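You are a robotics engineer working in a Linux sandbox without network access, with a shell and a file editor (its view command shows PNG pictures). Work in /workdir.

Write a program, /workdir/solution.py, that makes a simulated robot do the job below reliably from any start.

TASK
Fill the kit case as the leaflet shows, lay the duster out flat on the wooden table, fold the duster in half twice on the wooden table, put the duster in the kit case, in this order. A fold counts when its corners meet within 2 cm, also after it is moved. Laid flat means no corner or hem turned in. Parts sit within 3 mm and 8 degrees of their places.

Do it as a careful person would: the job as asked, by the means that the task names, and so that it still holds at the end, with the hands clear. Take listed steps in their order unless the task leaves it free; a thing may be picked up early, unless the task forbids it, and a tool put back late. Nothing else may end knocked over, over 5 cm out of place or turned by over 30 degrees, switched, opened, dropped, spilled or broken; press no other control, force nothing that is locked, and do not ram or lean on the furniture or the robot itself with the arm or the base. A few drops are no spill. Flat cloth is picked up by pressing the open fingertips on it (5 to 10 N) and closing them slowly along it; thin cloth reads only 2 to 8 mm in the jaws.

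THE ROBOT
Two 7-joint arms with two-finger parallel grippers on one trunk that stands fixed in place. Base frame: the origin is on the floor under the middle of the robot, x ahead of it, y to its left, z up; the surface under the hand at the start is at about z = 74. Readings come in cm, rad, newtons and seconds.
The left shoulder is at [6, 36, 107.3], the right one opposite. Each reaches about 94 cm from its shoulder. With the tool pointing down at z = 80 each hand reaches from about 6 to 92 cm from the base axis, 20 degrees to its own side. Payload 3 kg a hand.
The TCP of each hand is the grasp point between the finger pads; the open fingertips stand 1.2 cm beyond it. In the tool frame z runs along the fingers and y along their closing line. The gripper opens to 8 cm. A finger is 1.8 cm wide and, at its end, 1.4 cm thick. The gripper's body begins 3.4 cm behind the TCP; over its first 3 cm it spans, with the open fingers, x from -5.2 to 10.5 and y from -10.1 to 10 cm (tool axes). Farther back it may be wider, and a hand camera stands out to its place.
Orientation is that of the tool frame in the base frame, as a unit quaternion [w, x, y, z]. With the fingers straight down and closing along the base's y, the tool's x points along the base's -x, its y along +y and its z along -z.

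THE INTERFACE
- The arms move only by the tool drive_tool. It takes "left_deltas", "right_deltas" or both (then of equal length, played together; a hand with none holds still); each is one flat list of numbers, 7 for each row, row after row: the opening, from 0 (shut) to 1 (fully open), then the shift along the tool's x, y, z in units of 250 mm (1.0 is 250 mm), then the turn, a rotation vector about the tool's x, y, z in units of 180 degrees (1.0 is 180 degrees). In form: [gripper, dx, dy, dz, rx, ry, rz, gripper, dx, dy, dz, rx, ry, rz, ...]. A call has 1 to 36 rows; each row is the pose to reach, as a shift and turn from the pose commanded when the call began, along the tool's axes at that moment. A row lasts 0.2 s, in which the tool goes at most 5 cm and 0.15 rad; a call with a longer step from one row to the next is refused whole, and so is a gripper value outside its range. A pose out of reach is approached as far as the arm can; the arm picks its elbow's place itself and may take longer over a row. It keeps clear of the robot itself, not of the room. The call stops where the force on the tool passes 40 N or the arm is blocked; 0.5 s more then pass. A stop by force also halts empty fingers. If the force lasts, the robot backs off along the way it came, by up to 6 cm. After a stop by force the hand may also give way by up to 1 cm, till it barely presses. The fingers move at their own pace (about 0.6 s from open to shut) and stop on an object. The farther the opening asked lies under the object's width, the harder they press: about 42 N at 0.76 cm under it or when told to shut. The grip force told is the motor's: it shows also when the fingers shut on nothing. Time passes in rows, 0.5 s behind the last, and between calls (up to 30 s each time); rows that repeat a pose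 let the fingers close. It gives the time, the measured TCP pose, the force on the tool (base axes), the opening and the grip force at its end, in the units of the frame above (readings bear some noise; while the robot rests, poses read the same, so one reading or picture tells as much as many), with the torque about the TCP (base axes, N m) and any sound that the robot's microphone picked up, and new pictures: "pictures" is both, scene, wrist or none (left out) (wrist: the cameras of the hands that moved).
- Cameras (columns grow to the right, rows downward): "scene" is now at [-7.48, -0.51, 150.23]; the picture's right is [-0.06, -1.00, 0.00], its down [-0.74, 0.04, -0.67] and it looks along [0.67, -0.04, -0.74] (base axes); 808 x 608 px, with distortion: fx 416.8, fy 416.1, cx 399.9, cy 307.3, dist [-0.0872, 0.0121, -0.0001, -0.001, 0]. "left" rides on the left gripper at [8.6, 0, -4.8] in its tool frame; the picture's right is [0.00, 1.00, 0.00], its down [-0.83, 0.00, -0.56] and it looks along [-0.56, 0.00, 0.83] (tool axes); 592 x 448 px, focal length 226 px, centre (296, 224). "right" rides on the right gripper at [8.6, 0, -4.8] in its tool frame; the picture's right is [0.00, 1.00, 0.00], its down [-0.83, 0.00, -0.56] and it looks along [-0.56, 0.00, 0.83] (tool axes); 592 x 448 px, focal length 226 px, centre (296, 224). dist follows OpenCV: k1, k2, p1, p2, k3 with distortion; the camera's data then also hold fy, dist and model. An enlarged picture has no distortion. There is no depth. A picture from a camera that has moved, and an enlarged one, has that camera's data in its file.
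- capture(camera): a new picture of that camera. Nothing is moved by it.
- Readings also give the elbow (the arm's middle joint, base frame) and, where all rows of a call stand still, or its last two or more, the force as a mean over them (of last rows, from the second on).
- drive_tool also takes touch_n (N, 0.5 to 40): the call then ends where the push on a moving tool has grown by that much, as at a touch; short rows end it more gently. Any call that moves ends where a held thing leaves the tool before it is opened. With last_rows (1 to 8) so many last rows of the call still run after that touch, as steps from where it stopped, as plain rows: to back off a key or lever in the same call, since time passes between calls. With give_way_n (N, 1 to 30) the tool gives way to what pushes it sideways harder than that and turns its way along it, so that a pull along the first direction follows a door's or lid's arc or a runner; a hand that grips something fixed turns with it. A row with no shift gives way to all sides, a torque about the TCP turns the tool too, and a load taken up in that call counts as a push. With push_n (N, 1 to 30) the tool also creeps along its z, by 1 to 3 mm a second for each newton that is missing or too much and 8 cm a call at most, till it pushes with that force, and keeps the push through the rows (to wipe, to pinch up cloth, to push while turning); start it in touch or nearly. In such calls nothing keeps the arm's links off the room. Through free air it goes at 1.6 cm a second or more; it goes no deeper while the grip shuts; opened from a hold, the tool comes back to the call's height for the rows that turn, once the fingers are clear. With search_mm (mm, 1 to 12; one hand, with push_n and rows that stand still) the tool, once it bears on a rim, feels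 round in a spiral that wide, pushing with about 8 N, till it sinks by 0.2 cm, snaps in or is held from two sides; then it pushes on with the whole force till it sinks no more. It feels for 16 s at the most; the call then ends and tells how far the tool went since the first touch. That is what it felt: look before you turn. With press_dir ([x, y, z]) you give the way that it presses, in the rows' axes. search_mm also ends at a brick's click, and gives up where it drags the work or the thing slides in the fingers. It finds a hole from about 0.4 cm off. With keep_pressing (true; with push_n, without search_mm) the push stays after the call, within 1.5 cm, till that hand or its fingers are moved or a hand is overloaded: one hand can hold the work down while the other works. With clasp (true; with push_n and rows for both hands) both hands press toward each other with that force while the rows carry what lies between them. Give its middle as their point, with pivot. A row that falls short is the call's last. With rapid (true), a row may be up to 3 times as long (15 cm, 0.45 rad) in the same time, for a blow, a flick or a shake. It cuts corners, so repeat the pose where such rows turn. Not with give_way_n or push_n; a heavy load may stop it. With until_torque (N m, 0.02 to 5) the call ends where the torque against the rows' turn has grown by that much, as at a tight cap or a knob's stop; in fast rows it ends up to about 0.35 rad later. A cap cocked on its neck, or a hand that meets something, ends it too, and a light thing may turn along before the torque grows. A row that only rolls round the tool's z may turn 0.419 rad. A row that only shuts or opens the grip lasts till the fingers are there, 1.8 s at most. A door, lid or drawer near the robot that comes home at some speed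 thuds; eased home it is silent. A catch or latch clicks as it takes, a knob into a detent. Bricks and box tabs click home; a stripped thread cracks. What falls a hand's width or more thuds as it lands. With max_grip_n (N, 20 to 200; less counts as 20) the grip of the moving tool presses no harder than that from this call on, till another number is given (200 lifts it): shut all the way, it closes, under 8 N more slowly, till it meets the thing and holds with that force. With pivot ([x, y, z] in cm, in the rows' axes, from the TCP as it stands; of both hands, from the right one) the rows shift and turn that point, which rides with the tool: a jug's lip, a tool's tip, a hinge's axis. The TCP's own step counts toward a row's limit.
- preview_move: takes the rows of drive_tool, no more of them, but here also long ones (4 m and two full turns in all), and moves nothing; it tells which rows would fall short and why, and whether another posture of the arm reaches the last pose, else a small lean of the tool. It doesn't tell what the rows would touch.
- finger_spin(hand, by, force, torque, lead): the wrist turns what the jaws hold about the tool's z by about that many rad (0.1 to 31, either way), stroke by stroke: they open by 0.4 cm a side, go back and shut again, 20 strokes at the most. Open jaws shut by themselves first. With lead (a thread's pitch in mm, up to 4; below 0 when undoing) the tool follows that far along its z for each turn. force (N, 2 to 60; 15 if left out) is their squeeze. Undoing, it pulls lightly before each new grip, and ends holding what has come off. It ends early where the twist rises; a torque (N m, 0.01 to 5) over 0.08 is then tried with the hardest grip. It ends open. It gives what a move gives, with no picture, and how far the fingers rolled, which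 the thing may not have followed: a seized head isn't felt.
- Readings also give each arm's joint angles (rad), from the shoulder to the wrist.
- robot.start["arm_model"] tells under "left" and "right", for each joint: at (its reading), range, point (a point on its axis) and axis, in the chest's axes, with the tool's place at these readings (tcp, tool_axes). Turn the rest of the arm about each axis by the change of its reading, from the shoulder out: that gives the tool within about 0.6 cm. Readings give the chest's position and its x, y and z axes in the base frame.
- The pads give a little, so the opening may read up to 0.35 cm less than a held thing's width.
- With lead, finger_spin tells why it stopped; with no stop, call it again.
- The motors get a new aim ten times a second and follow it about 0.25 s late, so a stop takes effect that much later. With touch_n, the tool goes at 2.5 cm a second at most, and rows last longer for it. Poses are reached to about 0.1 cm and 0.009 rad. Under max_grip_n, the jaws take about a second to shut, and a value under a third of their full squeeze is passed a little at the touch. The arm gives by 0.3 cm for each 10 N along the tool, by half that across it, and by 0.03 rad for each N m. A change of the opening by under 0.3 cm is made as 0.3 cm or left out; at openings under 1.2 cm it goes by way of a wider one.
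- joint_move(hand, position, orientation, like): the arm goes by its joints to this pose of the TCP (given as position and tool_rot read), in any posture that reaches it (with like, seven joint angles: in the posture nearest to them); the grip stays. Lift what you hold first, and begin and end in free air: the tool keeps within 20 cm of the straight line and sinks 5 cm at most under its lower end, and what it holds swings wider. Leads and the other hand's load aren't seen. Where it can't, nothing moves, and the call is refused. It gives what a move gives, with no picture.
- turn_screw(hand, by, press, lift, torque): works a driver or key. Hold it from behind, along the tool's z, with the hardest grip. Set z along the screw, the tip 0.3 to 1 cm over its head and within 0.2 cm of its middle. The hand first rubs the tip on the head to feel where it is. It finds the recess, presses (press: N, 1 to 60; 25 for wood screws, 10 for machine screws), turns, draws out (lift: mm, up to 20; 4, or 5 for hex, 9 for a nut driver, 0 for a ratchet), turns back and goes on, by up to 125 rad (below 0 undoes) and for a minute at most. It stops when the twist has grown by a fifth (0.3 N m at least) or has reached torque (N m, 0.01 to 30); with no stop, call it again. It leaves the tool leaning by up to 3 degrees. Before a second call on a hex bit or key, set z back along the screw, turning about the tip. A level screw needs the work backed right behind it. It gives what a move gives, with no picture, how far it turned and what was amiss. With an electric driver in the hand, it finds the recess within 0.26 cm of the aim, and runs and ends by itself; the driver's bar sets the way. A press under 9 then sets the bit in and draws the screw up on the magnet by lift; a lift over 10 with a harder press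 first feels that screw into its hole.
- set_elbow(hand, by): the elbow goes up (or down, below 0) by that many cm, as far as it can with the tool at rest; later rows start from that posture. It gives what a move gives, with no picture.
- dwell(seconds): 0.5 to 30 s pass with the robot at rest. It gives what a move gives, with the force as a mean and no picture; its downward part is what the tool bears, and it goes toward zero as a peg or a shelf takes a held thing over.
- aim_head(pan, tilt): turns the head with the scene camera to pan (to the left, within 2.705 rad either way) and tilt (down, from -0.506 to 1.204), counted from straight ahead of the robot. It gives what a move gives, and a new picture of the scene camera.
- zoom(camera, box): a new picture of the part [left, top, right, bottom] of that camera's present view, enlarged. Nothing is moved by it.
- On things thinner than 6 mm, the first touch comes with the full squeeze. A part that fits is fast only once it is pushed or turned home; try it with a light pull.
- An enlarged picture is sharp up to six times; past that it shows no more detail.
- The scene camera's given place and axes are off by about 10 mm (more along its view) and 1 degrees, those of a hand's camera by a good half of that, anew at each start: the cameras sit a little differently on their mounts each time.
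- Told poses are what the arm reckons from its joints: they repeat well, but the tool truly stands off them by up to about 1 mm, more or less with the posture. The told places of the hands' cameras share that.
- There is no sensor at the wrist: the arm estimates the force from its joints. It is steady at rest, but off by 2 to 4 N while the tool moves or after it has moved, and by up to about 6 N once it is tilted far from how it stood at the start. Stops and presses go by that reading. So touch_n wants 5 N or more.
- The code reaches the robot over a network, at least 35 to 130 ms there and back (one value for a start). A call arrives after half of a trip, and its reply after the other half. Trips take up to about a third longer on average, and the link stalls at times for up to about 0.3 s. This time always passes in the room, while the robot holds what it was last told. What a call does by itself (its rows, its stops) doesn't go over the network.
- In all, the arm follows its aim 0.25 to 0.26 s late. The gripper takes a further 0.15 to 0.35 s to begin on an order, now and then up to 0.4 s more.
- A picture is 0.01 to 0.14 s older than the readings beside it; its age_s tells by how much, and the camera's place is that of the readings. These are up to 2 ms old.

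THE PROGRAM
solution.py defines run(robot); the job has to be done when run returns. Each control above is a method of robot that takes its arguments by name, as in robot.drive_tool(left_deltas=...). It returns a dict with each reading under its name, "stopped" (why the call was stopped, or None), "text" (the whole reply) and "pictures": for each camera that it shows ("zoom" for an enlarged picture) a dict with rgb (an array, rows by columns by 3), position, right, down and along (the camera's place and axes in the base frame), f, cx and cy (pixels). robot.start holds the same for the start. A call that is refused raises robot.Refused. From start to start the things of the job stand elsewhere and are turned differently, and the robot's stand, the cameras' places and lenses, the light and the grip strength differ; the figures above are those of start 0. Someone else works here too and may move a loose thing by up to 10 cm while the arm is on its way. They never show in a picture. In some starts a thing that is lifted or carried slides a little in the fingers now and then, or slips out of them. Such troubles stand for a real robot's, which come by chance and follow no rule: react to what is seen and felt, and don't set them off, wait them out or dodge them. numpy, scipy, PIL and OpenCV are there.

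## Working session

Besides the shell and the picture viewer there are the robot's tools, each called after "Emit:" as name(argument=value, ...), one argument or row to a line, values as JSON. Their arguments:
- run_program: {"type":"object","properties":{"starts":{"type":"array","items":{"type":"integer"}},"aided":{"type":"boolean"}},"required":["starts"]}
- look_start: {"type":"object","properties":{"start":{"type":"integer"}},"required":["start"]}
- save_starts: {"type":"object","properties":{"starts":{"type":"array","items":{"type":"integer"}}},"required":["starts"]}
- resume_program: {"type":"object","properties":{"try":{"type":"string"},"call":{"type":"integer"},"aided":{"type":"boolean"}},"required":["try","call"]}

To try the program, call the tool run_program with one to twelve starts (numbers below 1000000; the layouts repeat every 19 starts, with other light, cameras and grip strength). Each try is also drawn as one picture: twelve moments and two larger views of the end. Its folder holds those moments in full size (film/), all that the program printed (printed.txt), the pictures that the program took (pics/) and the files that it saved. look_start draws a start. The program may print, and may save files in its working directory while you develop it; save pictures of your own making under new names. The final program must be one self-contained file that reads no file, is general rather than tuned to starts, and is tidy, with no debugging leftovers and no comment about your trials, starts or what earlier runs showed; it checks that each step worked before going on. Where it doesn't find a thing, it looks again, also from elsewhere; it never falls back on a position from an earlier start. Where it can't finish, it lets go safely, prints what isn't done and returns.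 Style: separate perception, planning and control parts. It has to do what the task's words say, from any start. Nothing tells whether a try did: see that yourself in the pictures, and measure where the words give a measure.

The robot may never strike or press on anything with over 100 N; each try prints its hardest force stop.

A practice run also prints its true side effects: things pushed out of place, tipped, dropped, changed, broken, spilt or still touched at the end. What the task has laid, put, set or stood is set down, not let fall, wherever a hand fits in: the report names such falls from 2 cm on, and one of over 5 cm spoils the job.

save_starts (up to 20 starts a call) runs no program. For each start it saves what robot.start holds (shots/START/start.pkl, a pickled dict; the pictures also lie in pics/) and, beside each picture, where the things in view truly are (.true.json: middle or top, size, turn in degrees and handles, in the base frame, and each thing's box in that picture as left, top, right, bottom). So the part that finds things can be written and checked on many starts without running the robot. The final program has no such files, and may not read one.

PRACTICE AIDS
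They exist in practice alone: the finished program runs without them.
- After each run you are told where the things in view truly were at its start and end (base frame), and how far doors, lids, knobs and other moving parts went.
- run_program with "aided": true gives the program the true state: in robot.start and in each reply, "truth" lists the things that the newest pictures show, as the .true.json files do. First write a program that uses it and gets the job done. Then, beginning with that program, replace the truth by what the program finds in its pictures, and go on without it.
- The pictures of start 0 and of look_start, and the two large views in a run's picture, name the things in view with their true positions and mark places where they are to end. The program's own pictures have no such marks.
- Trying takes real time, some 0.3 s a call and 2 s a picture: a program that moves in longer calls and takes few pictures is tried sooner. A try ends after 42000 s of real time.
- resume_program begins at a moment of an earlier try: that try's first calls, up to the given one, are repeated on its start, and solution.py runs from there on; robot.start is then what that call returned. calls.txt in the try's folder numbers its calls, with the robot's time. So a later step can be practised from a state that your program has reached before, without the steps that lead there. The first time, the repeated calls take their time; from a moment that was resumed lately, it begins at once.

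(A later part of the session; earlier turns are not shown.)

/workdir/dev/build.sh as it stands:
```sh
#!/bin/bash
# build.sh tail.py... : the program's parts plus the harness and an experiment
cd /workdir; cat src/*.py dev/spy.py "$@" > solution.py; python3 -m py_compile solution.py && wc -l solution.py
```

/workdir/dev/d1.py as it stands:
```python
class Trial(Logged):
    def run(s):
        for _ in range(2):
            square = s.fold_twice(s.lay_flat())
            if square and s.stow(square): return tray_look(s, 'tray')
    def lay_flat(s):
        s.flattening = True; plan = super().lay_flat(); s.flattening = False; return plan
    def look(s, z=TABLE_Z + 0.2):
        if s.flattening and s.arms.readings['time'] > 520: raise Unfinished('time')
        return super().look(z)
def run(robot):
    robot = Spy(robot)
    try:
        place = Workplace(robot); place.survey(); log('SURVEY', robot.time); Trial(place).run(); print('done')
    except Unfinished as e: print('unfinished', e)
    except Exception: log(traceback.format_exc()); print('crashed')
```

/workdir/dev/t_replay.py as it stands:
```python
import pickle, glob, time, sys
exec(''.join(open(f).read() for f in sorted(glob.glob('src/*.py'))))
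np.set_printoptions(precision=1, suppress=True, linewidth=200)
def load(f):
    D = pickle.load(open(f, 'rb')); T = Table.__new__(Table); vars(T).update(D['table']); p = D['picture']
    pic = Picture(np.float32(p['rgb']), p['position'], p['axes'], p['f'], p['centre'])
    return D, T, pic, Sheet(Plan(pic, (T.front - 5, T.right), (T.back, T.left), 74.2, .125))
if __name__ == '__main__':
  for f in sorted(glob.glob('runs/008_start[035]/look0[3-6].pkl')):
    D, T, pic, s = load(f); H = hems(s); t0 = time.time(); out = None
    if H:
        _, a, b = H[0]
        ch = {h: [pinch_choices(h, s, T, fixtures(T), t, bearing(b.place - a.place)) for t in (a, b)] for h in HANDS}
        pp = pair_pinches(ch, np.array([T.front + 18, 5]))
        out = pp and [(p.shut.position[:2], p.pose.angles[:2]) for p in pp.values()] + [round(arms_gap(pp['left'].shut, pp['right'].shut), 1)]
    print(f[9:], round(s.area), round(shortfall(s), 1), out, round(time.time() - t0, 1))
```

```bash
cd /workdir && sed -i 's/74.2, .125))$/74.2, .125), 0.2)/' dev/t_replay.py && dev/build.sh dev/work.py dev/d1.py && cat dev/spy.py | head -80
```

```text
2325 solution.py


# ---------------------------------------------------------------- development harness
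import pickle, os, traceback
LOG = open('log.txt', 'a')
def log(*a):
    print(*a, file=LOG); LOG.flush()
np.set_printoptions(precision=2, suppress=True, linewidth=220)
TRUTH = {}
class Spy:
    def __init__(s, robot):
        s.robot = robot; s.start = robot.start; s.Refused = robot.Refused; s.n = 0; s.time = 0; s.note(robot.start)
    def note(s, rep):
        for t in rep.get('truth') or []:
            TRUTH[t['name'] + ('_top' if 'top' in t else '')] = t
    def __getattr__(s, name):
        def call(**k):
            try: rep = getattr(s.robot, name)(**k)
            except s.Refused as e: log('   REFUSED', name, str(e)[:200]); raise
            s.n += 1; s.note(rep); s.time = rep.get('time', s.time)
            if name == 'preview_move' and 'fall short' in rep['text']: log('   PREVIEW', rep['text'][:260].replace('\n', ' '))
            if name == 'drive_tool':
                H = [h for h in HANDS if h + '_deltas' in k]
                opt = {a: b for a, b in k.items() if not a.endswith('_deltas') and a != 'pictures'}
                extra = [l for l in rep['text'].split('\n') if 'short' in l or 'heard' in l or 'sound' in l or 'search' in l or 'first touch' in l]
                log(f"   #{s.n} t={rep['time']} r{len(k[H[0] + '_deltas']) // 7}", opt or '', ' | '.join(
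                    f"{h[0]} {np.array(rep[h + '_position'])} a={Pose.read(rep, h).angles.round().astype(int)} F={np.array(rep[h + '_ft_force']).round().astype(int)} w={rep[h + '_gripper_width']} e={aside(rep, h)}" for h in H),
                    ('STOP ' + rep['stopped'][8:110]) if rep['stopped'] else '', *[e[:200] for e in extra])
            elif name in ('set_elbow', 'joint_move'): log(f"   #{s.n} t={rep['time']} {name}", k['hand'], aside(rep, k['hand']), rep['stopped'] or '')
            return rep
        return call
def aside(rep, h):
    n = perp(unit((Pose.read(rep, h).place([0, 0, -20.7]) - SHOULDER[h])[:2])); return round(float((rep[h + '_elbow'] - SHOULDER[h])[:2] @ n))

COUNT = [0]
def show_sheet(work, sheet, plan, tag):
    t = TRUTH.get('duster'); COUNT[0] += 1
    im = np.clip(plan.rgb[..., ::-1], 0, 255).astype(np.uint8)[::-1, ::-1].copy()
    def px(p): return (int(im.shape[1] - 1 - (p[1] - plan.low[1]) / plan.cell), int(im.shape[0] - 1 - (p[0] - plan.low[0]) / plan.cell))
    if sheet.found:
        for tip in sheet.tips: cv2.circle(im, px(tip.place), 4, (0, 255, 0) if tip.crisp else (0, 255, 255), -1)
    if t:
        for k, p in enumerate(t['own_corners']):
            cv2.circle(im, px(p), 4, (0, 0, 255), 1); cv2.putText(im, str(k), px(p), 0, .5, (0, 0, 255), 1)
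    c = px((work.table.front + 21, sheet.middle[1] if sheet.found else work.planner.lane)); R = int(26 / plan.cell)
    work.shown = (im, px, c, R, f'top_{COUNT[0]:02d}_{tag}.jpg'); mark(work)
    log('LOOK', COUNT[0], tag, 't', work.arms.readings['time'], 'call', work.arms.robot.n, 'area', round(sheet.area), 'short', sheet.found and round(sheet.shortfall(), 1), t and (t['own_corners'], t['lies_open'], t['top_z']))
def mark(work, *poses):
    im, px, c, R, name = work.shown
    for p in poses: cv2.line(im, px(p.place([0, -2, 0])), px(p.place([0, 2, 0])), (0, 255, 0), 2)
    cv2.imwrite(name, cv2.getRectSubPix(im, (2 * R, 2 * R), (float(c[0]), float(c[1]))))
def keep(name, thing):
    pickle.dump(thing, open(name + '.pkl', 'wb'))
def raw(p): return dict(rgb=np.clip(p.rgb, 0, 255).astype(np.uint8), position=p.position, axes=p.axes, f=p.f, centre=p.centre)
```

Emit:
run_program(
  starts=[0,1,2,3,5,6,7,9,12,15,17,18],
  aided=true,
)

```text
start 0: the program ran to its end; ended at 533 s after 246 calls; force stops 0; side effects: none; picture: runs/053_start0/film.png
truly, at the start (base frame, cm): contact fluid bottle middle [50.6, -56.9, 78.3], turned -3.0 degrees; swab tube middle [69.2, -50.6, 78.3], turned 2.0 degrees; polish tin middle [42.2, -56.1, 76.8], turned 97.0 degrees; dust brush middle [64.4, -53.1, 77.8], turned -86.0 degrees; cleaning cartridge middle [83.7, -44.5, 77.3], turned -151.0 degrees; duster middle [63.3, 26.4, 76.1], its own corners [[58.1, 19.7, 74.2], [51.3, 28.1, 74.8], [67.1, 22.5, 79.4], [64.8, 20.5, 74.1]], 21% lying open; wooden table top [70.0, -6.5, 74.0], turned 90.0 degrees; kit case top [50.7, -34.0, 74.4], turned 90.0 degrees; leaflet middle [87.5, -15.6, 87.3], turned -93.0 degrees; kit case middle [55.0, -34.0, 76.0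], turned -90.0 degrees
truly, at the end (base frame, cm): contact fluid bottle middle [50.6, -56.9, 78.3], turned -3.0 degrees; swab tube middle [69.2, -50.6, 78.3], turned 2.0 degrees; polish tin middle [42.2, -56.1, 76.8], turned 97.0 degrees; dust brush middle [64.4, -53.1, 77.8], turned -86.0 degrees; cleaning cartridge middle [83.7, -44.5, 77.3], turned -151.0 degrees; duster middle [42.8, -2.1, 74.8], its own corners [[44.6, -9.8, 75.4], [36.0, -7.0, 77.5], [31.7, -5.2, 71.4], [40.5, -5.2, 74.1]], 26% lying open; wooden table top [70.0, -6.5, 74.0], turned 90.0 degrees; kit case top [50.7, -34.0, 74.4], turned 90.0 degrees; kit case middle [55.0, -34.0, 76.0], turned -90.0 degrees
unfinished time

start 1: the program ran to its end; ended at 523 s after 246 calls; force stops 0; side effects: none; picture: runs/053_start1/film.png
truly, at the start (base frame, cm): contact fluid bottle middle [61.5, -61.2, 78.3], turned -57.0 degrees; swab tube middle [52.5, -67.8, 78.3], turned -130.0 degrees; polish tin middle [45.0, -66.7, 76.8], turned 165.0 degrees; dust brush middle [52.0, -62.2, 77.8], turned -112.0 degrees; cleaning cartridge middle [63.4, -66.7, 77.3], turned -12.0 degrees; duster middle [62.5, 19.4, 76.2], its own corners [[62.4, 13.8, 74.1], [51.6, 16.0, 74.1], [65.2, 17.0, 79.5], [71.6, 14.5, 74.1]], 21% lying open; wooden table top [70.0, -16.5, 74.0], turned 90.0 degrees; kit case top [50.7, -44.0, 74.4], turned 90.0 degrees
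truly, at the end (base frame, cm): contact fluid bottle middle [61.5, -61.2, 78.3], turned -57.0 degrees; swab tube middle [52.5, -67.8, 78.3], turned -130.0 degrees; polish tin middle [45.0, -66.7, 76.8], turned 165.0 degrees; dust brush middle [52.0, -62.2, 77.8], turned -112.0 degrees; cleaning cartridge middle [63.4, -66.7, 77.3], turned -12.0 degrees; duster middle [54.5, 1.2, 74.3], its own corners [[67.6, -15.0, 74.1], [67.1, 18.3, 74.1], [39.3, 17.7, 74.1], [38.3, -15.3, 74.1]], 89% lying open; wooden table top [70.0, -16.5, 74.0], turned 90.0 degrees; kit case top [50.7, -44.0, 74.4], turned 90.0 degrees; kit case middle [55.0, -44.0, 76.0], turned -90.0 degrees; grey supply plug middle [56.0, 50.9, 74.6], turned -180.0 degrees; grey supply plug middle [66.0, 48.9, 74.6], turned -180.0 degrees
unfinished time

start 2: the program ran to its end; ended at 548 s after 254 calls; force stops 1, the hardest at 47 N; side effects: none; picture: runs/053_start2/film.png
truly, at the start (base frame, cm): contact fluid bottle middle [45.0, -57.0, 78.3], turned -132.0 degrees; swab tube middle [70.4, -60.9, 78.3], turned -67.0 degrees; polish tin middle [76.8, -51.9, 76.8], turned -117.0 degrees; dust brush middle [58.1, -61.4, 77.8], turned -55.0 degrees; cleaning cartridge middle [45.8, -64.0, 77.3], turned -150.0 degrees; duster middle [53.9, 13.9, 76.3], its own corners [[52.9, 7.3, 74.1], [42.3, 11.8, 74.1], [56.3, 11.0, 80.0], [65.8, 10.7, 74.1]], 21% lying open; wooden table top [65.0, -11.5, 74.0], turned 90.0 degrees; kit case top [45.7, -39.0, 74.4], turned 90.0 degrees; leaflet middle [78.6, -15.1, 87.3], turned -84.0 degrees; kit case middle [50.0, -39.0, 76.0], turned -90.0 degrees
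truly, at the end (base frame, cm): contact fluid bottle middle [45.0, -57.0, 78.3], turned -132.0 degrees; swab tube middle [70.4, -60.9, 78.3], turned -67.0 degrees; polish tin middle [76.8, -51.9, 76.8], turned -117.0 degrees; dust brush middle [58.1, -61.4, 77.8], turned -55.0 degrees; cleaning cartridge middle [45.8, -64.0, 77.3], turned -150.0 degrees; duster middle [50.1, 0.9, 74.3], its own corners [[63.7, 15.2, 74.1], [36.0, 18.8, 74.4], [32.4, -11.1, 74.1], [64.6, -12.8, 75.1]], 85% lying open; wooden table top [65.0, -11.5, 74.0], turned 90.0 degrees; kit case top [45.7, -39.0, 74.4], turned 90.0 degrees; leaflet middle [78.6, -15.1, 87.3], turned -84.0 degrees; kit case middle [50.0, -39.0, 76.0], turned -90.0 degrees; grey supply plug middle [61.0, 53.9, 74.6], turned -180.0 degrees
unfinished time

start 3: the program ran to its end; ended at 435 s after 211 calls; force stops 0; side effects: none; picture: runs/053_start3/film.png
truly, at the start (base frame, cm): contact fluid bottle middle [63.5, -51.5, 78.3], turned -150.0 degrees; swab tube middle [58.4, -43.5, 78.3], turned -45.0 degrees; polish tin middle [91.9, -31.8, 76.8], turned -74.0 degrees; dust brush middle [57.1, -49.9, 77.8], turned -62.0 degrees; cleaning cartridge middle [48.5, -53.0, 77.3], turned 149.0 degrees; duster middle [61.0, 26.1, 76.1], its own corners [[58.7, 19.7, 74.1], [49.6, 27.2, 74.1], [65.3, 23.2, 79.4], [67.6, 18.2, 74.1]], 22% lying open; wooden table top [75.0, -1.5, 74.0], turned 90.0 degrees; kit case top [55.7, -29.0, 74.4], turned 90.0 degrees; kit case middle [60.0, -29.0, 76.0], turned -90.0 degrees
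truly, at the end (base frame, cm): contact fluid bottle middle [63.5, -51.5, 78.3], turned -150.0 degrees; swab tube middle [58.4, -43.5, 78.3], turned -45.0 degrees; polish tin middle [91.9, -31.8, 76.8], turned -74.0 degrees; dust brush middle [57.1, -49.9, 77.8], turned -62.0 degrees; cleaning cartridge middle [48.5, -53.0, 77.3], turned 149.0 degrees; duster middle [55.3, -29.3, 75.7], its own corners [[48.2, -36.9, 74.5], [48.9, -36.8, 74.6], [49.5, -36.7, 74.8], [50.1, -36.2, 74.5]], 21% lying open; wooden table top [75.0, -1.5, 74.0], turned 90.0 degrees; kit case top [55.7, -29.0, 74.4], turned 90.0 degrees; kit case middle [60.0, -29.0, 76.0], turned -90.0 degrees
done

start 5: the program ran to its end; ended at 543 s after 260 calls; force stops 0; side effects: none; picture: runs/053_start5/film.png
truly, at the start (base frame, cm): contact fluid bottle middle [42.9, -75.0, 78.3], turned 29.0 degrees; swab tube middle [37.5, -67.2, 78.3], turned -101.0 degrees; polish tin middle [79.7, -67.6, 76.8], turned -94.0 degrees; dust brush middle [48.9, -69.4, 77.8], turned -101.0 degrees; cleaning cartridge middle [69.4, -71.5, 77.3], turned -70.0 degrees; duster middle [59.5, 15.6, 76.4], its own corners [[56.2, 10.4, 74.1], [48.2, 18.0, 74.1], [62.5, 12.9, 80.1], [63.0, 8.5, 74.1]], 20% lying open; wooden table top [65.0, -21.5, 74.0], turned 90.0 degrees; kit case top [45.7, -49.0, 74.4], turned 90.0 degrees
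truly, at the end (base frame, cm): contact fluid bottle middle [42.9, -75.0, 78.3], turned 29.0 degrees; swab tube middle [37.5, -67.2, 78.3], turned -101.0 degrees; polish tin middle [79.7, -67.6, 76.8], turned -94.0 degrees; dust brush middle [48.9, -69.4, 77.8], turned -101.0 degrees; cleaning cartridge middle [69.4, -71.5, 77.3], turned -70.0 degrees; duster middle [48.6, 8.2, 75.0], its own corners [[46.3, 30.2, 75.2], [40.1, 10.2, 74.1], [49.8, -14.4, 74.8], [44.9, 12.9, 74.1]], 36% lying open; wooden table top [65.0, -21.5, 74.0], turned 90.0 degrees; kit case top [45.7, -49.0, 74.4], turned 90.0 degrees; grey supply plug middle [51.0, 45.9, 74.6], turned -180.0 degrees; grey supply plug middle [61.0, 43.9, 74.6], turned -180.0 degrees; white phono plug middle [56.0, 55.0, 74.6], turned -180.0 degrees; red phono plug middle [46.0, 59.0, 74.6], turned -180.0 degrees; yellow phono plug middle [66.0, 58.0, 74.6], turned -180.0 degrees
unfinished time

start 6: the program ran to its end; ended at 510 s after 234 calls; force stops 0; side effects: none; picture: runs/053_start6/film.png
truly, at the start (base frame, cm): contact fluid bottle middle [81.4, -53.9, 78.3], turned -150.0 degrees; swab tube middle [53.0, -52.8, 78.3], turned 63.0 degrees; polish tin middle [65.0, -51.5, 76.8], turned -90.0 degrees; dust brush middle [59.9, -44.9, 77.8], turned -106.0 degrees; cleaning cartridge middle [81.2, -42.0, 77.3], turned 61.0 degrees; duster middle [69.0, 32.7, 76.3], its own corners [[65.5, 28.8, 74.4], [56.9, 30.0, 74.6], [72.0, 30.8, 79.5], [80.8, 29.2, 74.1]], 22% lying open; wooden table top [75.0, -1.5, 74.0], turned 90.0 degrees; kit case top [55.7, -29.0, 74.4], turned 90.0 degrees; kit case middle [60.0, -29.0, 76.0], turned -90.0 degrees; leaflet middle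 [92.5, -11.2, 87.3], turned -92.0 degrees
truly, at the end (base frame, cm): contact fluid bottle middle [81.4, -53.9, 78.3], turned -150.0 degrees; swab tube middle [53.0, -52.8, 78.3], turned 63.0 degrees; polish tin middle [65.0, -51.5, 76.8], turned -90.0 degrees; dust brush middle [59.9, -44.9, 77.8], turned -106.0 degrees; cleaning cartridge middle [81.2, -42.0, 77.3], turned 61.0 degrees; duster middle [55.3, -29.8, 75.2], its own corners [[47.6, -37.4, 75.3], [47.6, -37.8, 74.5], [47.5, -37.1, 74.5], [50.7, -34.5, 74.5]], 24% lying open; wooden table top [75.0, -1.5, 74.0], turned 90.0 degrees; kit case top [55.7, -29.0, 74.4], turned 90.0 degrees; kit case middle [60.0, -29.0, 76.0], turned -90.0 degrees
done

start 7: the program ran to its end; ended at 523 s after 239 calls; force stops 0; side effects: none; picture: runs/053_start7/film.png
truly, at the start (base frame, cm): contact fluid bottle middle [87.7, -38.9, 78.3], turned 146.0 degrees; swab tube middle [84.2, -49.2, 78.3], turned 1.0 degrees; polish tin middle [84.4, -56.4, 76.8], turned 124.0 degrees; dust brush middle [65.5, -50.1, 77.8], turned -85.0 degrees; cleaning cartridge middle [68.4, -58.9, 77.3], turned -150.0 degrees; duster middle [76.7, 29.7, 76.1], its own corners [[73.7, 25.4, 74.1], [65.5, 32.1, 74.1], [76.0, 27.1, 79.3], [83.0, 18.0, 74.1]], 24% lying open; wooden table top [80.0, -6.5, 74.0], turned 90.0 degrees; kit case top [60.7, -34.0, 74.4], turned 90.0 degrees; kit case middle [65.0, -34.0, 76.0], turned -90.0 degrees
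truly, at the end (base frame, cm): contact fluid bottle middle [87.7, -38.9, 78.3], turned 146.0 degrees; swab tube middle [84.2, -49.2, 78.3], turned 1.0 degrees; polish tin middle [84.4, -56.4, 76.8], turned 124.0 degrees; dust brush middle [65.5, -50.1, 77.8], turned -85.0 degrees; cleaning cartridge middle [68.4, -58.9, 77.3], turned -150.0 degrees; duster middle [61.9, 11.5, 75.2], its own corners [[60.5, 34.1, 75.3], [54.3, 5.2, 74.5], [68.0, -6.1, 74.1], [56.6, 7.4, 74.2]], 41% lying open; wooden table top [80.0, -6.5, 74.0], turned 90.0 degrees; kit case top [60.7, -34.0, 74.4], turned 90.0 degrees; grey supply plug middle [66.0, 60.9, 74.6], turned -180.0 degrees; grey supply plug middle [76.0, 58.9, 74.6], turned -180.0 degrees; white phono plug middle [71.0, 70.0, 74.6], turned -180.0 degrees; red phono plug middle [61.0, 74.0, 74.6], turned -180.0 degrees
unfinished time

start 9: the program ran to its end; ended at 557 s after 265 calls; force stops 0; side effects: none; picture: runs/053_start9/film.png
truly, at the start (base frame, cm): contact fluid bottle middle [84.0, -58.7, 78.3], turned 156.0 degrees; swab tube middle [80.0, -47.0, 78.3], turned -41.0 degrees; polish tin middle [80.8, -40.2, 76.8], turned -7.0 degrees; dust brush middle [71.0, -48.4, 77.8], turned -66.0 degrees; cleaning cartridge middle [54.0, -55.4, 77.3], turned 122.0 degrees; duster middle [62.0, 27.8, 76.2], its own corners [[60.0, 21.7, 74.1], [50.9, 27.5, 74.5], [62.5, 25.3, 80.5], [67.3, 19.5, 74.1]], 22% lying open; wooden table top [75.0, -6.5, 74.0], turned 90.0 degrees; kit case top [55.7, -34.0, 74.4], turned 90.0 degrees; kit case middle [60.0, -34.0, 76.0], turned -90.0 degrees
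truly, at the end (base frame, cm): contact fluid bottle middle [84.0, -58.7, 78.3], turned 156.0 degrees; swab tube middle [80.0, -47.0, 78.3], turned -41.0 degrees; polish tin middle [80.8, -40.2, 76.8], turned -7.0 degrees; dust brush middle [71.0, -48.4, 77.8], turned -66.0 degrees; cleaning cartridge middle [54.0, -55.4, 77.3], turned 122.0 degrees; duster middle [59.3, 0.3, 74.2], its own corners [[43.0, 17.3, 74.3], [75.7, 16.7, 74.1], [75.3, -16.7, 74.1], [43.4, -15.6, 75.5]], 97% lying open; wooden table top [75.0, -6.5, 74.0], turned 90.0 degrees; kit case top [55.7, -34.0, 74.4], turned 90.0 degrees; kit case middle [60.0, -34.0, 76.0], turned -90.0 degrees
unfinished time

start 12: the program ran to its end; ended at 558 s after 268 calls; force stops 2, the hardest at 87 N; side effects: none; picture: runs/053_start12/film.png
truly, at the start (base frame, cm): contact fluid bottle middle [55.8, -57.5, 78.3], turned -1.0 degrees; swab tube middle [45.2, -54.2, 78.3], turned 139.0 degrees; polish tin middle [76.1, -45.5, 76.8], turned -103.0 degrees; dust brush middle [50.9, -59.1, 77.8], turned -118.0 degrees; cleaning cartridge middle [63.1, -54.4, 77.3], turned 39.0 degrees; duster middle [54.5, 15.4, 76.2], its own corners [[50.3, 10.3, 74.1], [43.9, 20.7, 74.1], [56.3, 12.1, 78.9], [61.0, 3.2, 74.1]], 23% lying open; wooden table top [65.0, -11.5, 74.0], turned 90.0 degrees; kit case top [45.7, -39.0, 74.4], turned 90.0 degrees; kit case middle [50.0, -39.0, 76.0], turned -90.0 degrees; leaflet middle [79.1, -12.0, 87.3], turned -87.0 degrees
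truly, at the end (base frame, cm): contact fluid bottle middle [55.8, -57.5, 78.3], turned -1.0 degrees; swab tube middle [45.2, -54.2, 78.3], turned 139.0 degrees; polish tin middle [76.1, -45.5, 76.8], turned -103.0 degrees; dust brush middle [50.9, -59.1, 77.8], turned -118.0 degrees; cleaning cartridge middle [63.1, -54.4, 77.3], turned 39.0 degrees; duster middle [48.3, 2.9, 74.6], its own corners [[63.8, -10.4, 75.7], [34.9, -12.9, 74.1], [33.9, 18.9, 74.1], [62.8, 18.4, 74.1]], 82% lying open; wooden table top [65.0, -11.5, 74.0], turned 90.0 degrees; kit case top [45.7, -39.0, 74.4], turned 90.0 degrees; kit case middle [50.0, -39.0, 76.0], turned -90.0 degrees; leaflet middle [79.1, -12.0, 87.3], turned -87.0 degrees
unfinished time

start 15: the program ran to its end; ended at 532 s after 242 calls; force stops 2, the hardest at 55 N; side effects: none; picture: runs/053_start15/film.png
truly, at the start (base frame, cm): contact fluid bottle middle [69.9, -41.8, 78.3], turned 125.0 degrees; swab tube middle [64.2, -39.6, 78.3], turned 54.0 degrees; polish tin middle [51.5, -57.0, 76.8], turned -15.0 degrees; dust brush middle [43.1, -51.0, 77.8], turned -65.0 degrees; cleaning cartridge middle [33.4, -51.1, 77.3], turned -24.0 degrees; duster middle [54.4, 27.2, 76.1], its own corners [[51.0, 23.1, 74.1], [42.4, 29.6, 74.1], [59.0, 24.9, 78.6], [62.6, 19.3, 74.1]], 23% lying open; wooden table top [60.0, -6.5, 74.0], turned 90.0 degrees; kit case top [40.7, -34.0, 74.4], turned 90.0 degrees; leaflet middle [75.6, -5.7, 87.3], turned -80.0 degrees; kit case middle [45.0, -34.0, 76.0], turned -90.0 degrees
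truly, at the end (base frame, cm): contact fluid bottle middle [69.9, -41.8, 78.3], turned 125.0 degrees; swab tube middle [64.2, -39.6, 78.3], turned 54.0 degrees; polish tin middle [51.5, -57.0, 76.8], turned -15.0 degrees; dust brush middle [43.1, -51.0, 77.8], turned -65.0 degrees; cleaning cartridge middle [33.4, -51.1, 77.3], turned -24.0 degrees; duster middle [41.4, -0.3, 74.3], its own corners [[59.1, 14.9, 74.1], [28.4, 16.7, 74.1], [23.9, -14.3, 74.4], [56.2, -18.4, 74.2]], 93% lying open; wooden table top [60.0, -6.5, 74.0], turned 90.0 degrees; kit case top [40.7, -34.0, 74.4], turned 90.0 degrees; kit case middle [45.0, -34.0, 76.0], turned -90.0 degrees
unfinished time

start 17: the program ran to its end; ended at 558 s after 263 calls; force stops 0; side effects: none; picture: runs/053_start17/film.png
truly, at the start (base frame, cm): contact fluid bottle middle [73.6, -58.9, 78.3], turned -154.0 degrees; swab tube middle [33.0, -59.4, 78.3], turned 47.0 degrees; polish tin middle [33.5, -68.2, 76.8], turned 140.0 degrees; dust brush middle [49.1, -58.5, 77.8], turned -70.0 degrees; cleaning cartridge middle [65.1, -61.2, 77.3], turned -3.0 degrees; duster middle [48.2, 10.9, 76.3], its own corners [[45.2, 5.5, 74.1], [37.6, 14.9, 74.1], [50.2, 7.6, 79.2], [53.1, 1.0, 74.5]], 20% lying open; wooden table top [60.0, -16.5, 74.0], turned 90.0 degrees; kit case top [40.7, -44.0, 74.4], turned 90.0 degrees; kit case middle [45.0, -44.0, 76.0], turned -90.0 degrees; leaflet middle [78.8, -23.6, 87.3], turned -99.0 degrees
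truly, at the end (base frame, cm): contact fluid bottle middle [73.6, -58.9, 78.3], turned -154.0 degrees; swab tube middle [33.0, -59.4, 78.3], turned 47.0 degrees; dust brush middle [49.1, -58.5, 77.8], turned -70.0 degrees; cleaning cartridge middle [65.1, -61.2, 77.3], turned -3.0 degrees; duster middle [48.4, -5.2, 74.3], its own corners [[35.0, -18.1, 74.1], [29.9, 7.6, 74.1], [61.7, 11.7, 76.2], [64.1, -18.9, 74.1]], 84% lying open; wooden table top [60.0, -16.5, 74.0], turned 90.0 degrees; kit case top [40.7, -44.0, 74.4], turned 90.0 degrees; leaflet middle [78.8, -23.6, 87.3], turned -99.0 degrees; kit case middle [45.0, -44.0, 76.0], turned -90.0 degrees; grey supply plug middle [56.0, 48.9, 74.6], turned -180.0 degrees; grey supply plug middle [46.0, 50.9, 74.6], turned -180.0 degrees
unfinished time

start 18: the program ran to its end; ended at 383 s after 181 calls; force stops 0; side effects: none; picture: runs/053_start18/film.png
truly, at the start (base frame, cm): contact fluid bottle middle [49.8, -52.6, 78.3], turned 2.0 degrees; swab tube middle [55.3, -47.7, 78.3], turned -1.0 degrees; polish tin middle [65.5, -45.5, 76.8], turned -148.0 degrees; dust brush middle [71.5, -51.6, 77.8], turned -113.0 degrees; cleaning cartridge middle [43.4, -51.3, 77.3], turned 74.0 degrees; duster middle [71.9, 35.1, 76.4], its own corners [[70.0, 30.2, 74.4], [61.2, 33.1, 74.1], [71.1, 33.9, 79.6], [83.7, 32.9, 74.1]], 21% lying open; wooden table top [75.0, -1.5, 74.0], turned 90.0 degrees; kit case top [55.7, -29.0, 74.4], turned 90.0 degrees; kit case middle [60.0, -29.0, 76.0], turned -90.0 degrees
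truly, at the end (base frame, cm): contact fluid bottle middle [49.8, -52.6, 78.3], turned 2.0 degrees; swab tube middle [55.3, -47.7, 78.3], turned -1.0 degrees; polish tin middle [65.5, -45.5, 76.8], turned -148.0 degrees; dust brush middle [71.5, -51.6, 77.8], turned -113.0 degrees; cleaning cartridge middle [43.4, -51.3, 77.3], turned 74.0 degrees; duster middle [55.5, -29.9, 75.6], its own corners [[47.1, -35.8, 74.7], [46.7, -35.7, 74.8], [48.8, -37.2, 74.6], [49.1, -37.1, 75.2]], 21% lying open; wooden table top [75.0, -1.5, 74.0], turned 90.0 degrees; kit case top [55.7, -29.0, 74.4], turned 90.0 degrees; kit case middle [60.0, -29.0, 76.0], turned -90.0 degrees; leaflet middle [91.1, -15.2, 87.3], turned -100.0 degrees
done
```

```bash
cd /workdir && python3 dev/brief.py 053
```

```text
0 [1:217] dr:l.42 [2:410] to:l.43,r.26 [3:445] aw:l.26,r.32 [4:704] jm jm aw:l.24,r.27 [5:980/3.0] to:l.26,r.16 [6:1040/1.9] aw:l.2,r.2 [7:1053/1.6] to:l.3,r.26 [8:1052/1.0] fo1:r.24,l.24 [9:554] {fold1 [16.5 32.7 16.5 33.7] 554 [ 1.2 34.3 33.5 33.4 32.6 0.9]} !the held thing left the tool;! fo2:l.36,r.36 [10:282] {fold2 [15.5 15.6 18.5 18. ] 282 [0.5 3.7 1.1 3.5 1.4 3.3]} [11:282] {fold2 [15.5 15.5 18.5 18.2] 282 [0.5 3.7 1.1 3.5 1.4 3.3]} dr:l.4 [12:233] to:l.29,r.97
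1 [1:212] dr:l.63 [2:270] to:l.33,r.33 [3:531] aw:l.26,r.0 aw:r.18 [4:1062/1.2] to:l.18,r.3 [5:1036/1.2] aw:l.26,r.18 [6:1059/2.0] aw:l.22,r.26 [7:1033/1.2] to:l.26,r.22 [8:1008/2.6] aw:l.22,r.3 [9:1026/1.4] to:l.22,r.18 [10:970/2.6] aw:l.0,r.33 aw:l.0 [11:933] to:l.26,r.18
2 [1:223] dr:l.61 [2:419] to:l.0,r.27 to:l.24 [3:648] aw:l.17,r.27 [4:1014/1.6] to:l.27,r.2 [5:994/2.3] aw:l.24,r.31 [6:958/2.9] to:l.24,r.24 [7:981/2.0] aw:l.31,r.37 [8:957/2.7] to:l.27,r.24 [9:979/1.9] aw:l.31,r.31 [10:890] to:l.24,r.27 [11:941] aw:l.27,r.0 aw:r.41
3 [1:222] dr:l.58 [2:399] to:l.65,r.36 [3:494] aw:l.25,r.19 [4:1047/3.9] to:l.28,r.0 to:r.0 [5:1038/3.9] to:l.28,r.16 [6:883] aw:l.0,r.25 aw:l.18 [7:1068/1.1] fo1:r.26,l.28 [8:551] {fold1 [16.4 33.2 16.3 33.4] 551 [32.6 32.3 1.5 1. 33.1 32.8]} fo2:l.56,r.4 [9:273] {fold2 [15.9 16.5 16.6 16.8] 273 [0.9 0.9 0.4 1.5 0.9 1.3]} st:r.58 {tray [0.7 1.3 2. 0.6 1.3 0.8] }
5 [1:201] dr:l.36 [2:375] to:l.44,r.29 [3:428] to:l.23,r.38 [4:474] aw:l1.2,r.27 [5:638] to:l.4,r.0 to:r.0 [6:644] pv to:l.17,r.17 [7:1057/3.1] aw:l.0,r.15 aw:l.3 [8:1001/1.8] to:l.25,r.0 to:r.17 [9:979/1.9] to:l.34,r.23 [10:920] aw:l.21,r.19 CF [11:334] dr:l.3
6 [1:237] dr:l.38 [2:399] to:l.32,r.29 [3:327] aw:l.26,r.22 [4:450] !the held thing left the tool;! aw:l.26,r.26 [5:463] to:l.26,r.22 [6:709] aw:l.35,r.32 [7:767] to:l.19,r.26 [8:1045/1.2] aw:l.19,r.19 [9:1092/0.5] fo1:r.26,l.26 [10:559] {fold1 [16.5 33. 16.7 33.4] 559 [ 1.6 33. 33. 33.9 34. 2.8]} fo2:l.38,r.32 [11:279] {fold2 [16. 16.5 17. 16.9] 279 [1.8 1.3 1.7 1.3 1.1 1.3]} st:r.61 {tray [0.9 0.9 4.3 0.7 4.5 4.1] }
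7 [1:252] dr:l.44 [2:396] to:l.42,r1.28 [3:526] aw:l.31,r.24 [4:618] aw:l.62,r.31 [5:967/2.6] to:l.29,r.22 [6:968/2.8] aw:l.24,r.2 [7:876] to:l.24,r.24 [8:951/2.8] aw:l.0,r.29 aw:l.2 [9:805] pv pv jm jm pv pv pv NP [10:806] to:l.2,r.26 [11:889] dr:l.29
9 [1:225] dr:l.45 [2:413] to:l.18,r.34 [3:343] aw:l.2,r.41 [4:320] dr:l.21 [5:538] to:l1.11,r.24 CF [6:176] dr:l.71 [7:148] dr:l.34 [8:348] to:l.32,r.27 [9:642] aw:l.18,r.34 [10:1011/1.5] to:l.24,r.2 [11:1038/1.5] aw:l.27,r.21 [12:1006/2.0] to:l.21,r.18
12 [1:229] dr:l1.22 [2:374] to:l.39,r.28 [3:660] aw:l.25,r.25 !the force on the tool passed! [4:1067/0.9] fo1:r.3,l.28 [5:549] {fold1 [16.3 33.2 16.3 33.3] 549 [ 0.9 33.9 33.9 33.4 33.3 0.9]} fo2:l.39,r.46 jm [6:309] {fold2 [17.6 16.2 18.3 18.8] 309 [2.9 3. 2.6 3. 2.9 0.5]} [7:309] {fold2 [17.6 16.2 18.3 18.8] 309 [2.9 3. 2.6 3. 2.9 0.5]} dr:l.53 [8:279] to:l.37,r.0 pv pv jm pv NP [9:285] dr:l.3 [10:324] !the force on the tool passed! to:l.25,r.97 [11:355] to:l.25,r.69 [12:347] aw:l.25,r.18 [13:753] jm jm to:l.21,r.3
15 [1:236] dr:l.3 [2:392] to:l.41,r.35 [3:645] aw:l.0,r.27 aw:l.3 !the force on the tool passed! CF jm [4:480] aw:l.27,r.27 [5:800] to:l.3,r.22 [6:903] aw:l.22,r.3 [7:1027/2.4] to:l1.22,r.0 to:r.0 [8:1036/1.4] to:l.22,r.24 [9:1047/1.7] aw:l.3,r.16 [10:930] to:l.24,r.35
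17 [1:222] dr:l.39 [2:372] to:l.31,r.34 [3:501] aw:l.25,r.25 [4:1040/1.3] to:l.22,r.22 [5:953/2.4] aw:l.2,r.28 [6:1053/1.2] fo1:r.25,l.25 [7:536] {fold1 [16.8 33.3 14.9 33.5] 536 [ 0.2 33.6 33.7 33.7 33.8 0.7]} [8:536] {fold1 [16.8 33.3 14.9 33.5] 536 [ 0.2 33.6 33.7 33.7 33.8 0.7]} to:l.2,r.36 [9:514] aw:l.34,r.25 [10:536] to:l.28,r.36 [11:513] dr:l.25 [12:412] to:l.31,r.22 [13:639] aw:l.31,r.17
18 [1:221] dr:l.57 [2:436] to:l.46,r.3 [3:534] aw:l.24,r.24 [4:1018/2.0] to:l.27,r.19 [5:1023/1.4] aw:l.19,r.27 [6:1053/1.1] fo1:r.27,l.24 [7:557] {fold1 [16.5 33.5 16.4 33.5] 557 [ 1. 33.8 33.5 33.6 33.3 1. ]} fo2:l.43,r.46 [8:275] {fold2 [15.7 16.8 16.4 17.5] 275 [0.8 0.8 1. 1.2 1.4 1. ]} st:r.59 {tray [0.4 2.2 2.4 2.6 2.8 0.7] }
```

```bash
cd /workdir && cat dev/tops.py dev/pick.py dev/mont.py | head -60
```

```text
import sys, glob, cv2, numpy as np
# usage: tops.py run-prefix scale first last [starts...]
run, sc, a, b = sys.argv[1], float(sys.argv[2]), int(sys.argv[3]), int(sys.argv[4])
dirs = sorted(glob.glob(f'runs/{run}_*'), key=lambda d: int(''.join(ch for ch in d.split('start')[1].split('_')[0] if ch.isdigit())))
if len(sys.argv) > 5: dirs = [d for d in dirs if d.split('start')[1] in sys.argv[5:]]
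rows = []
for d in dirs:
    r = []
    for f in sorted(glob.glob(d + '/top_*.*g'))[a:b]:
        im = cv2.resize(cv2.imread(f), None, fx=sc, fy=sc, interpolation=cv2.INTER_AREA)
        cv2.putText(im, d.split('start')[1] + ' ' + f.split('top_')[1][:-4], (3, 12), 0, .42, (255, 255, 255), 1)
        r.append(im)
    if r:
        H = max(i.shape[0] for i in r)
        rows.append(np.hstack([np.pad(i, ((0, H - i.shape[0]), (0, 2), (0, 0))) for i in r]))
W = max(r.shape[1] for r in rows)
out = np.vstack([np.pad(r, ((0, 2), (0, W - r.shape[1]), (0, 0))) for r in rows])
cv2.imwrite('v/a.png', out); print(out.shape)
import sys,glob,re,cv2,numpy as np
# pick.py RUN lo hi size cols [tagregex]: montage of the looks whose area lies between lo and hi
run,lo,hi,size,cols=sys.argv[1],*map(int,sys.argv[2:6]); tag=sys.argv[6] if len(sys.argv)>6 else '.'
ims=[]
for d in sorted(glob.glob(f'runs/{run}_*'),key=lambda d:int(d.split('start')[1])):
    for l in open(d+'/log.txt'):
        m=re.match(r'LOOK (\d+) (\w+) .* area (\d+) short (\S+)',l)
        if m and lo<=int(m[3])<=hi and re.search(tag,m[2]):
            im=cv2.resize(cv2.imread(f'{d}/top_{int(m[1]):02d}_{m[2]}.jpg'),(size,size),interpolation=cv2.INTER_AREA)
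            cv2.putText(im,f"{d.split('start')[1]}/{m[1]} {m[2]} {m[3]} {m[4]}",(3,size-5),0,.42,(255,255,255),1); ims.append(im)
while len(ims)%cols: ims.append(ims[0]*0)
cv2.imwrite('v/a.png',np.vstack([np.hstack(ims[k:k+cols]) for k in range(0,len(ims),cols)])); print(len(ims))
import sys, cv2, numpy as np
# usage: mont.py out cols width files...
out, cols, w = sys.argv[1], int(sys.argv[2]), int(sys.argv[3])
ims = []
for f in sys.argv[4:]:
    im = cv2.imread(f)
    h = int(w * .7568)
    s = min(w / im.shape[1], h / im.shape[0])
    im = cv2.resize(im, None, fx=s, fy=s, interpolation=cv2.INTER_AREA if s < 1 else cv2.INTER_CUBIC)
    c = np.zeros((h, w, 3), np.uint8); c[:im.shape[0], :im.shape[1]] = im[:h, :w]
    p = f.split('/')
    cv2.putText(c, (p[1] + ' ' if len(p) > 2 else '') + p[-1][:-4], (5, 15), 0, .5, (0, 255, 255), 1)
    ims.append(c)
while len(ims) % cols: ims.append(np.zeros_like(ims[0]))
cv2.imwrite(out, np.vstack([np.hstack(ims[k:k + cols]) for k in range(0, len(ims), cols)]))
```

```bash
cd /workdir && python3 dev/pick.py 053 925 1100 230 7
```

```text
49
```

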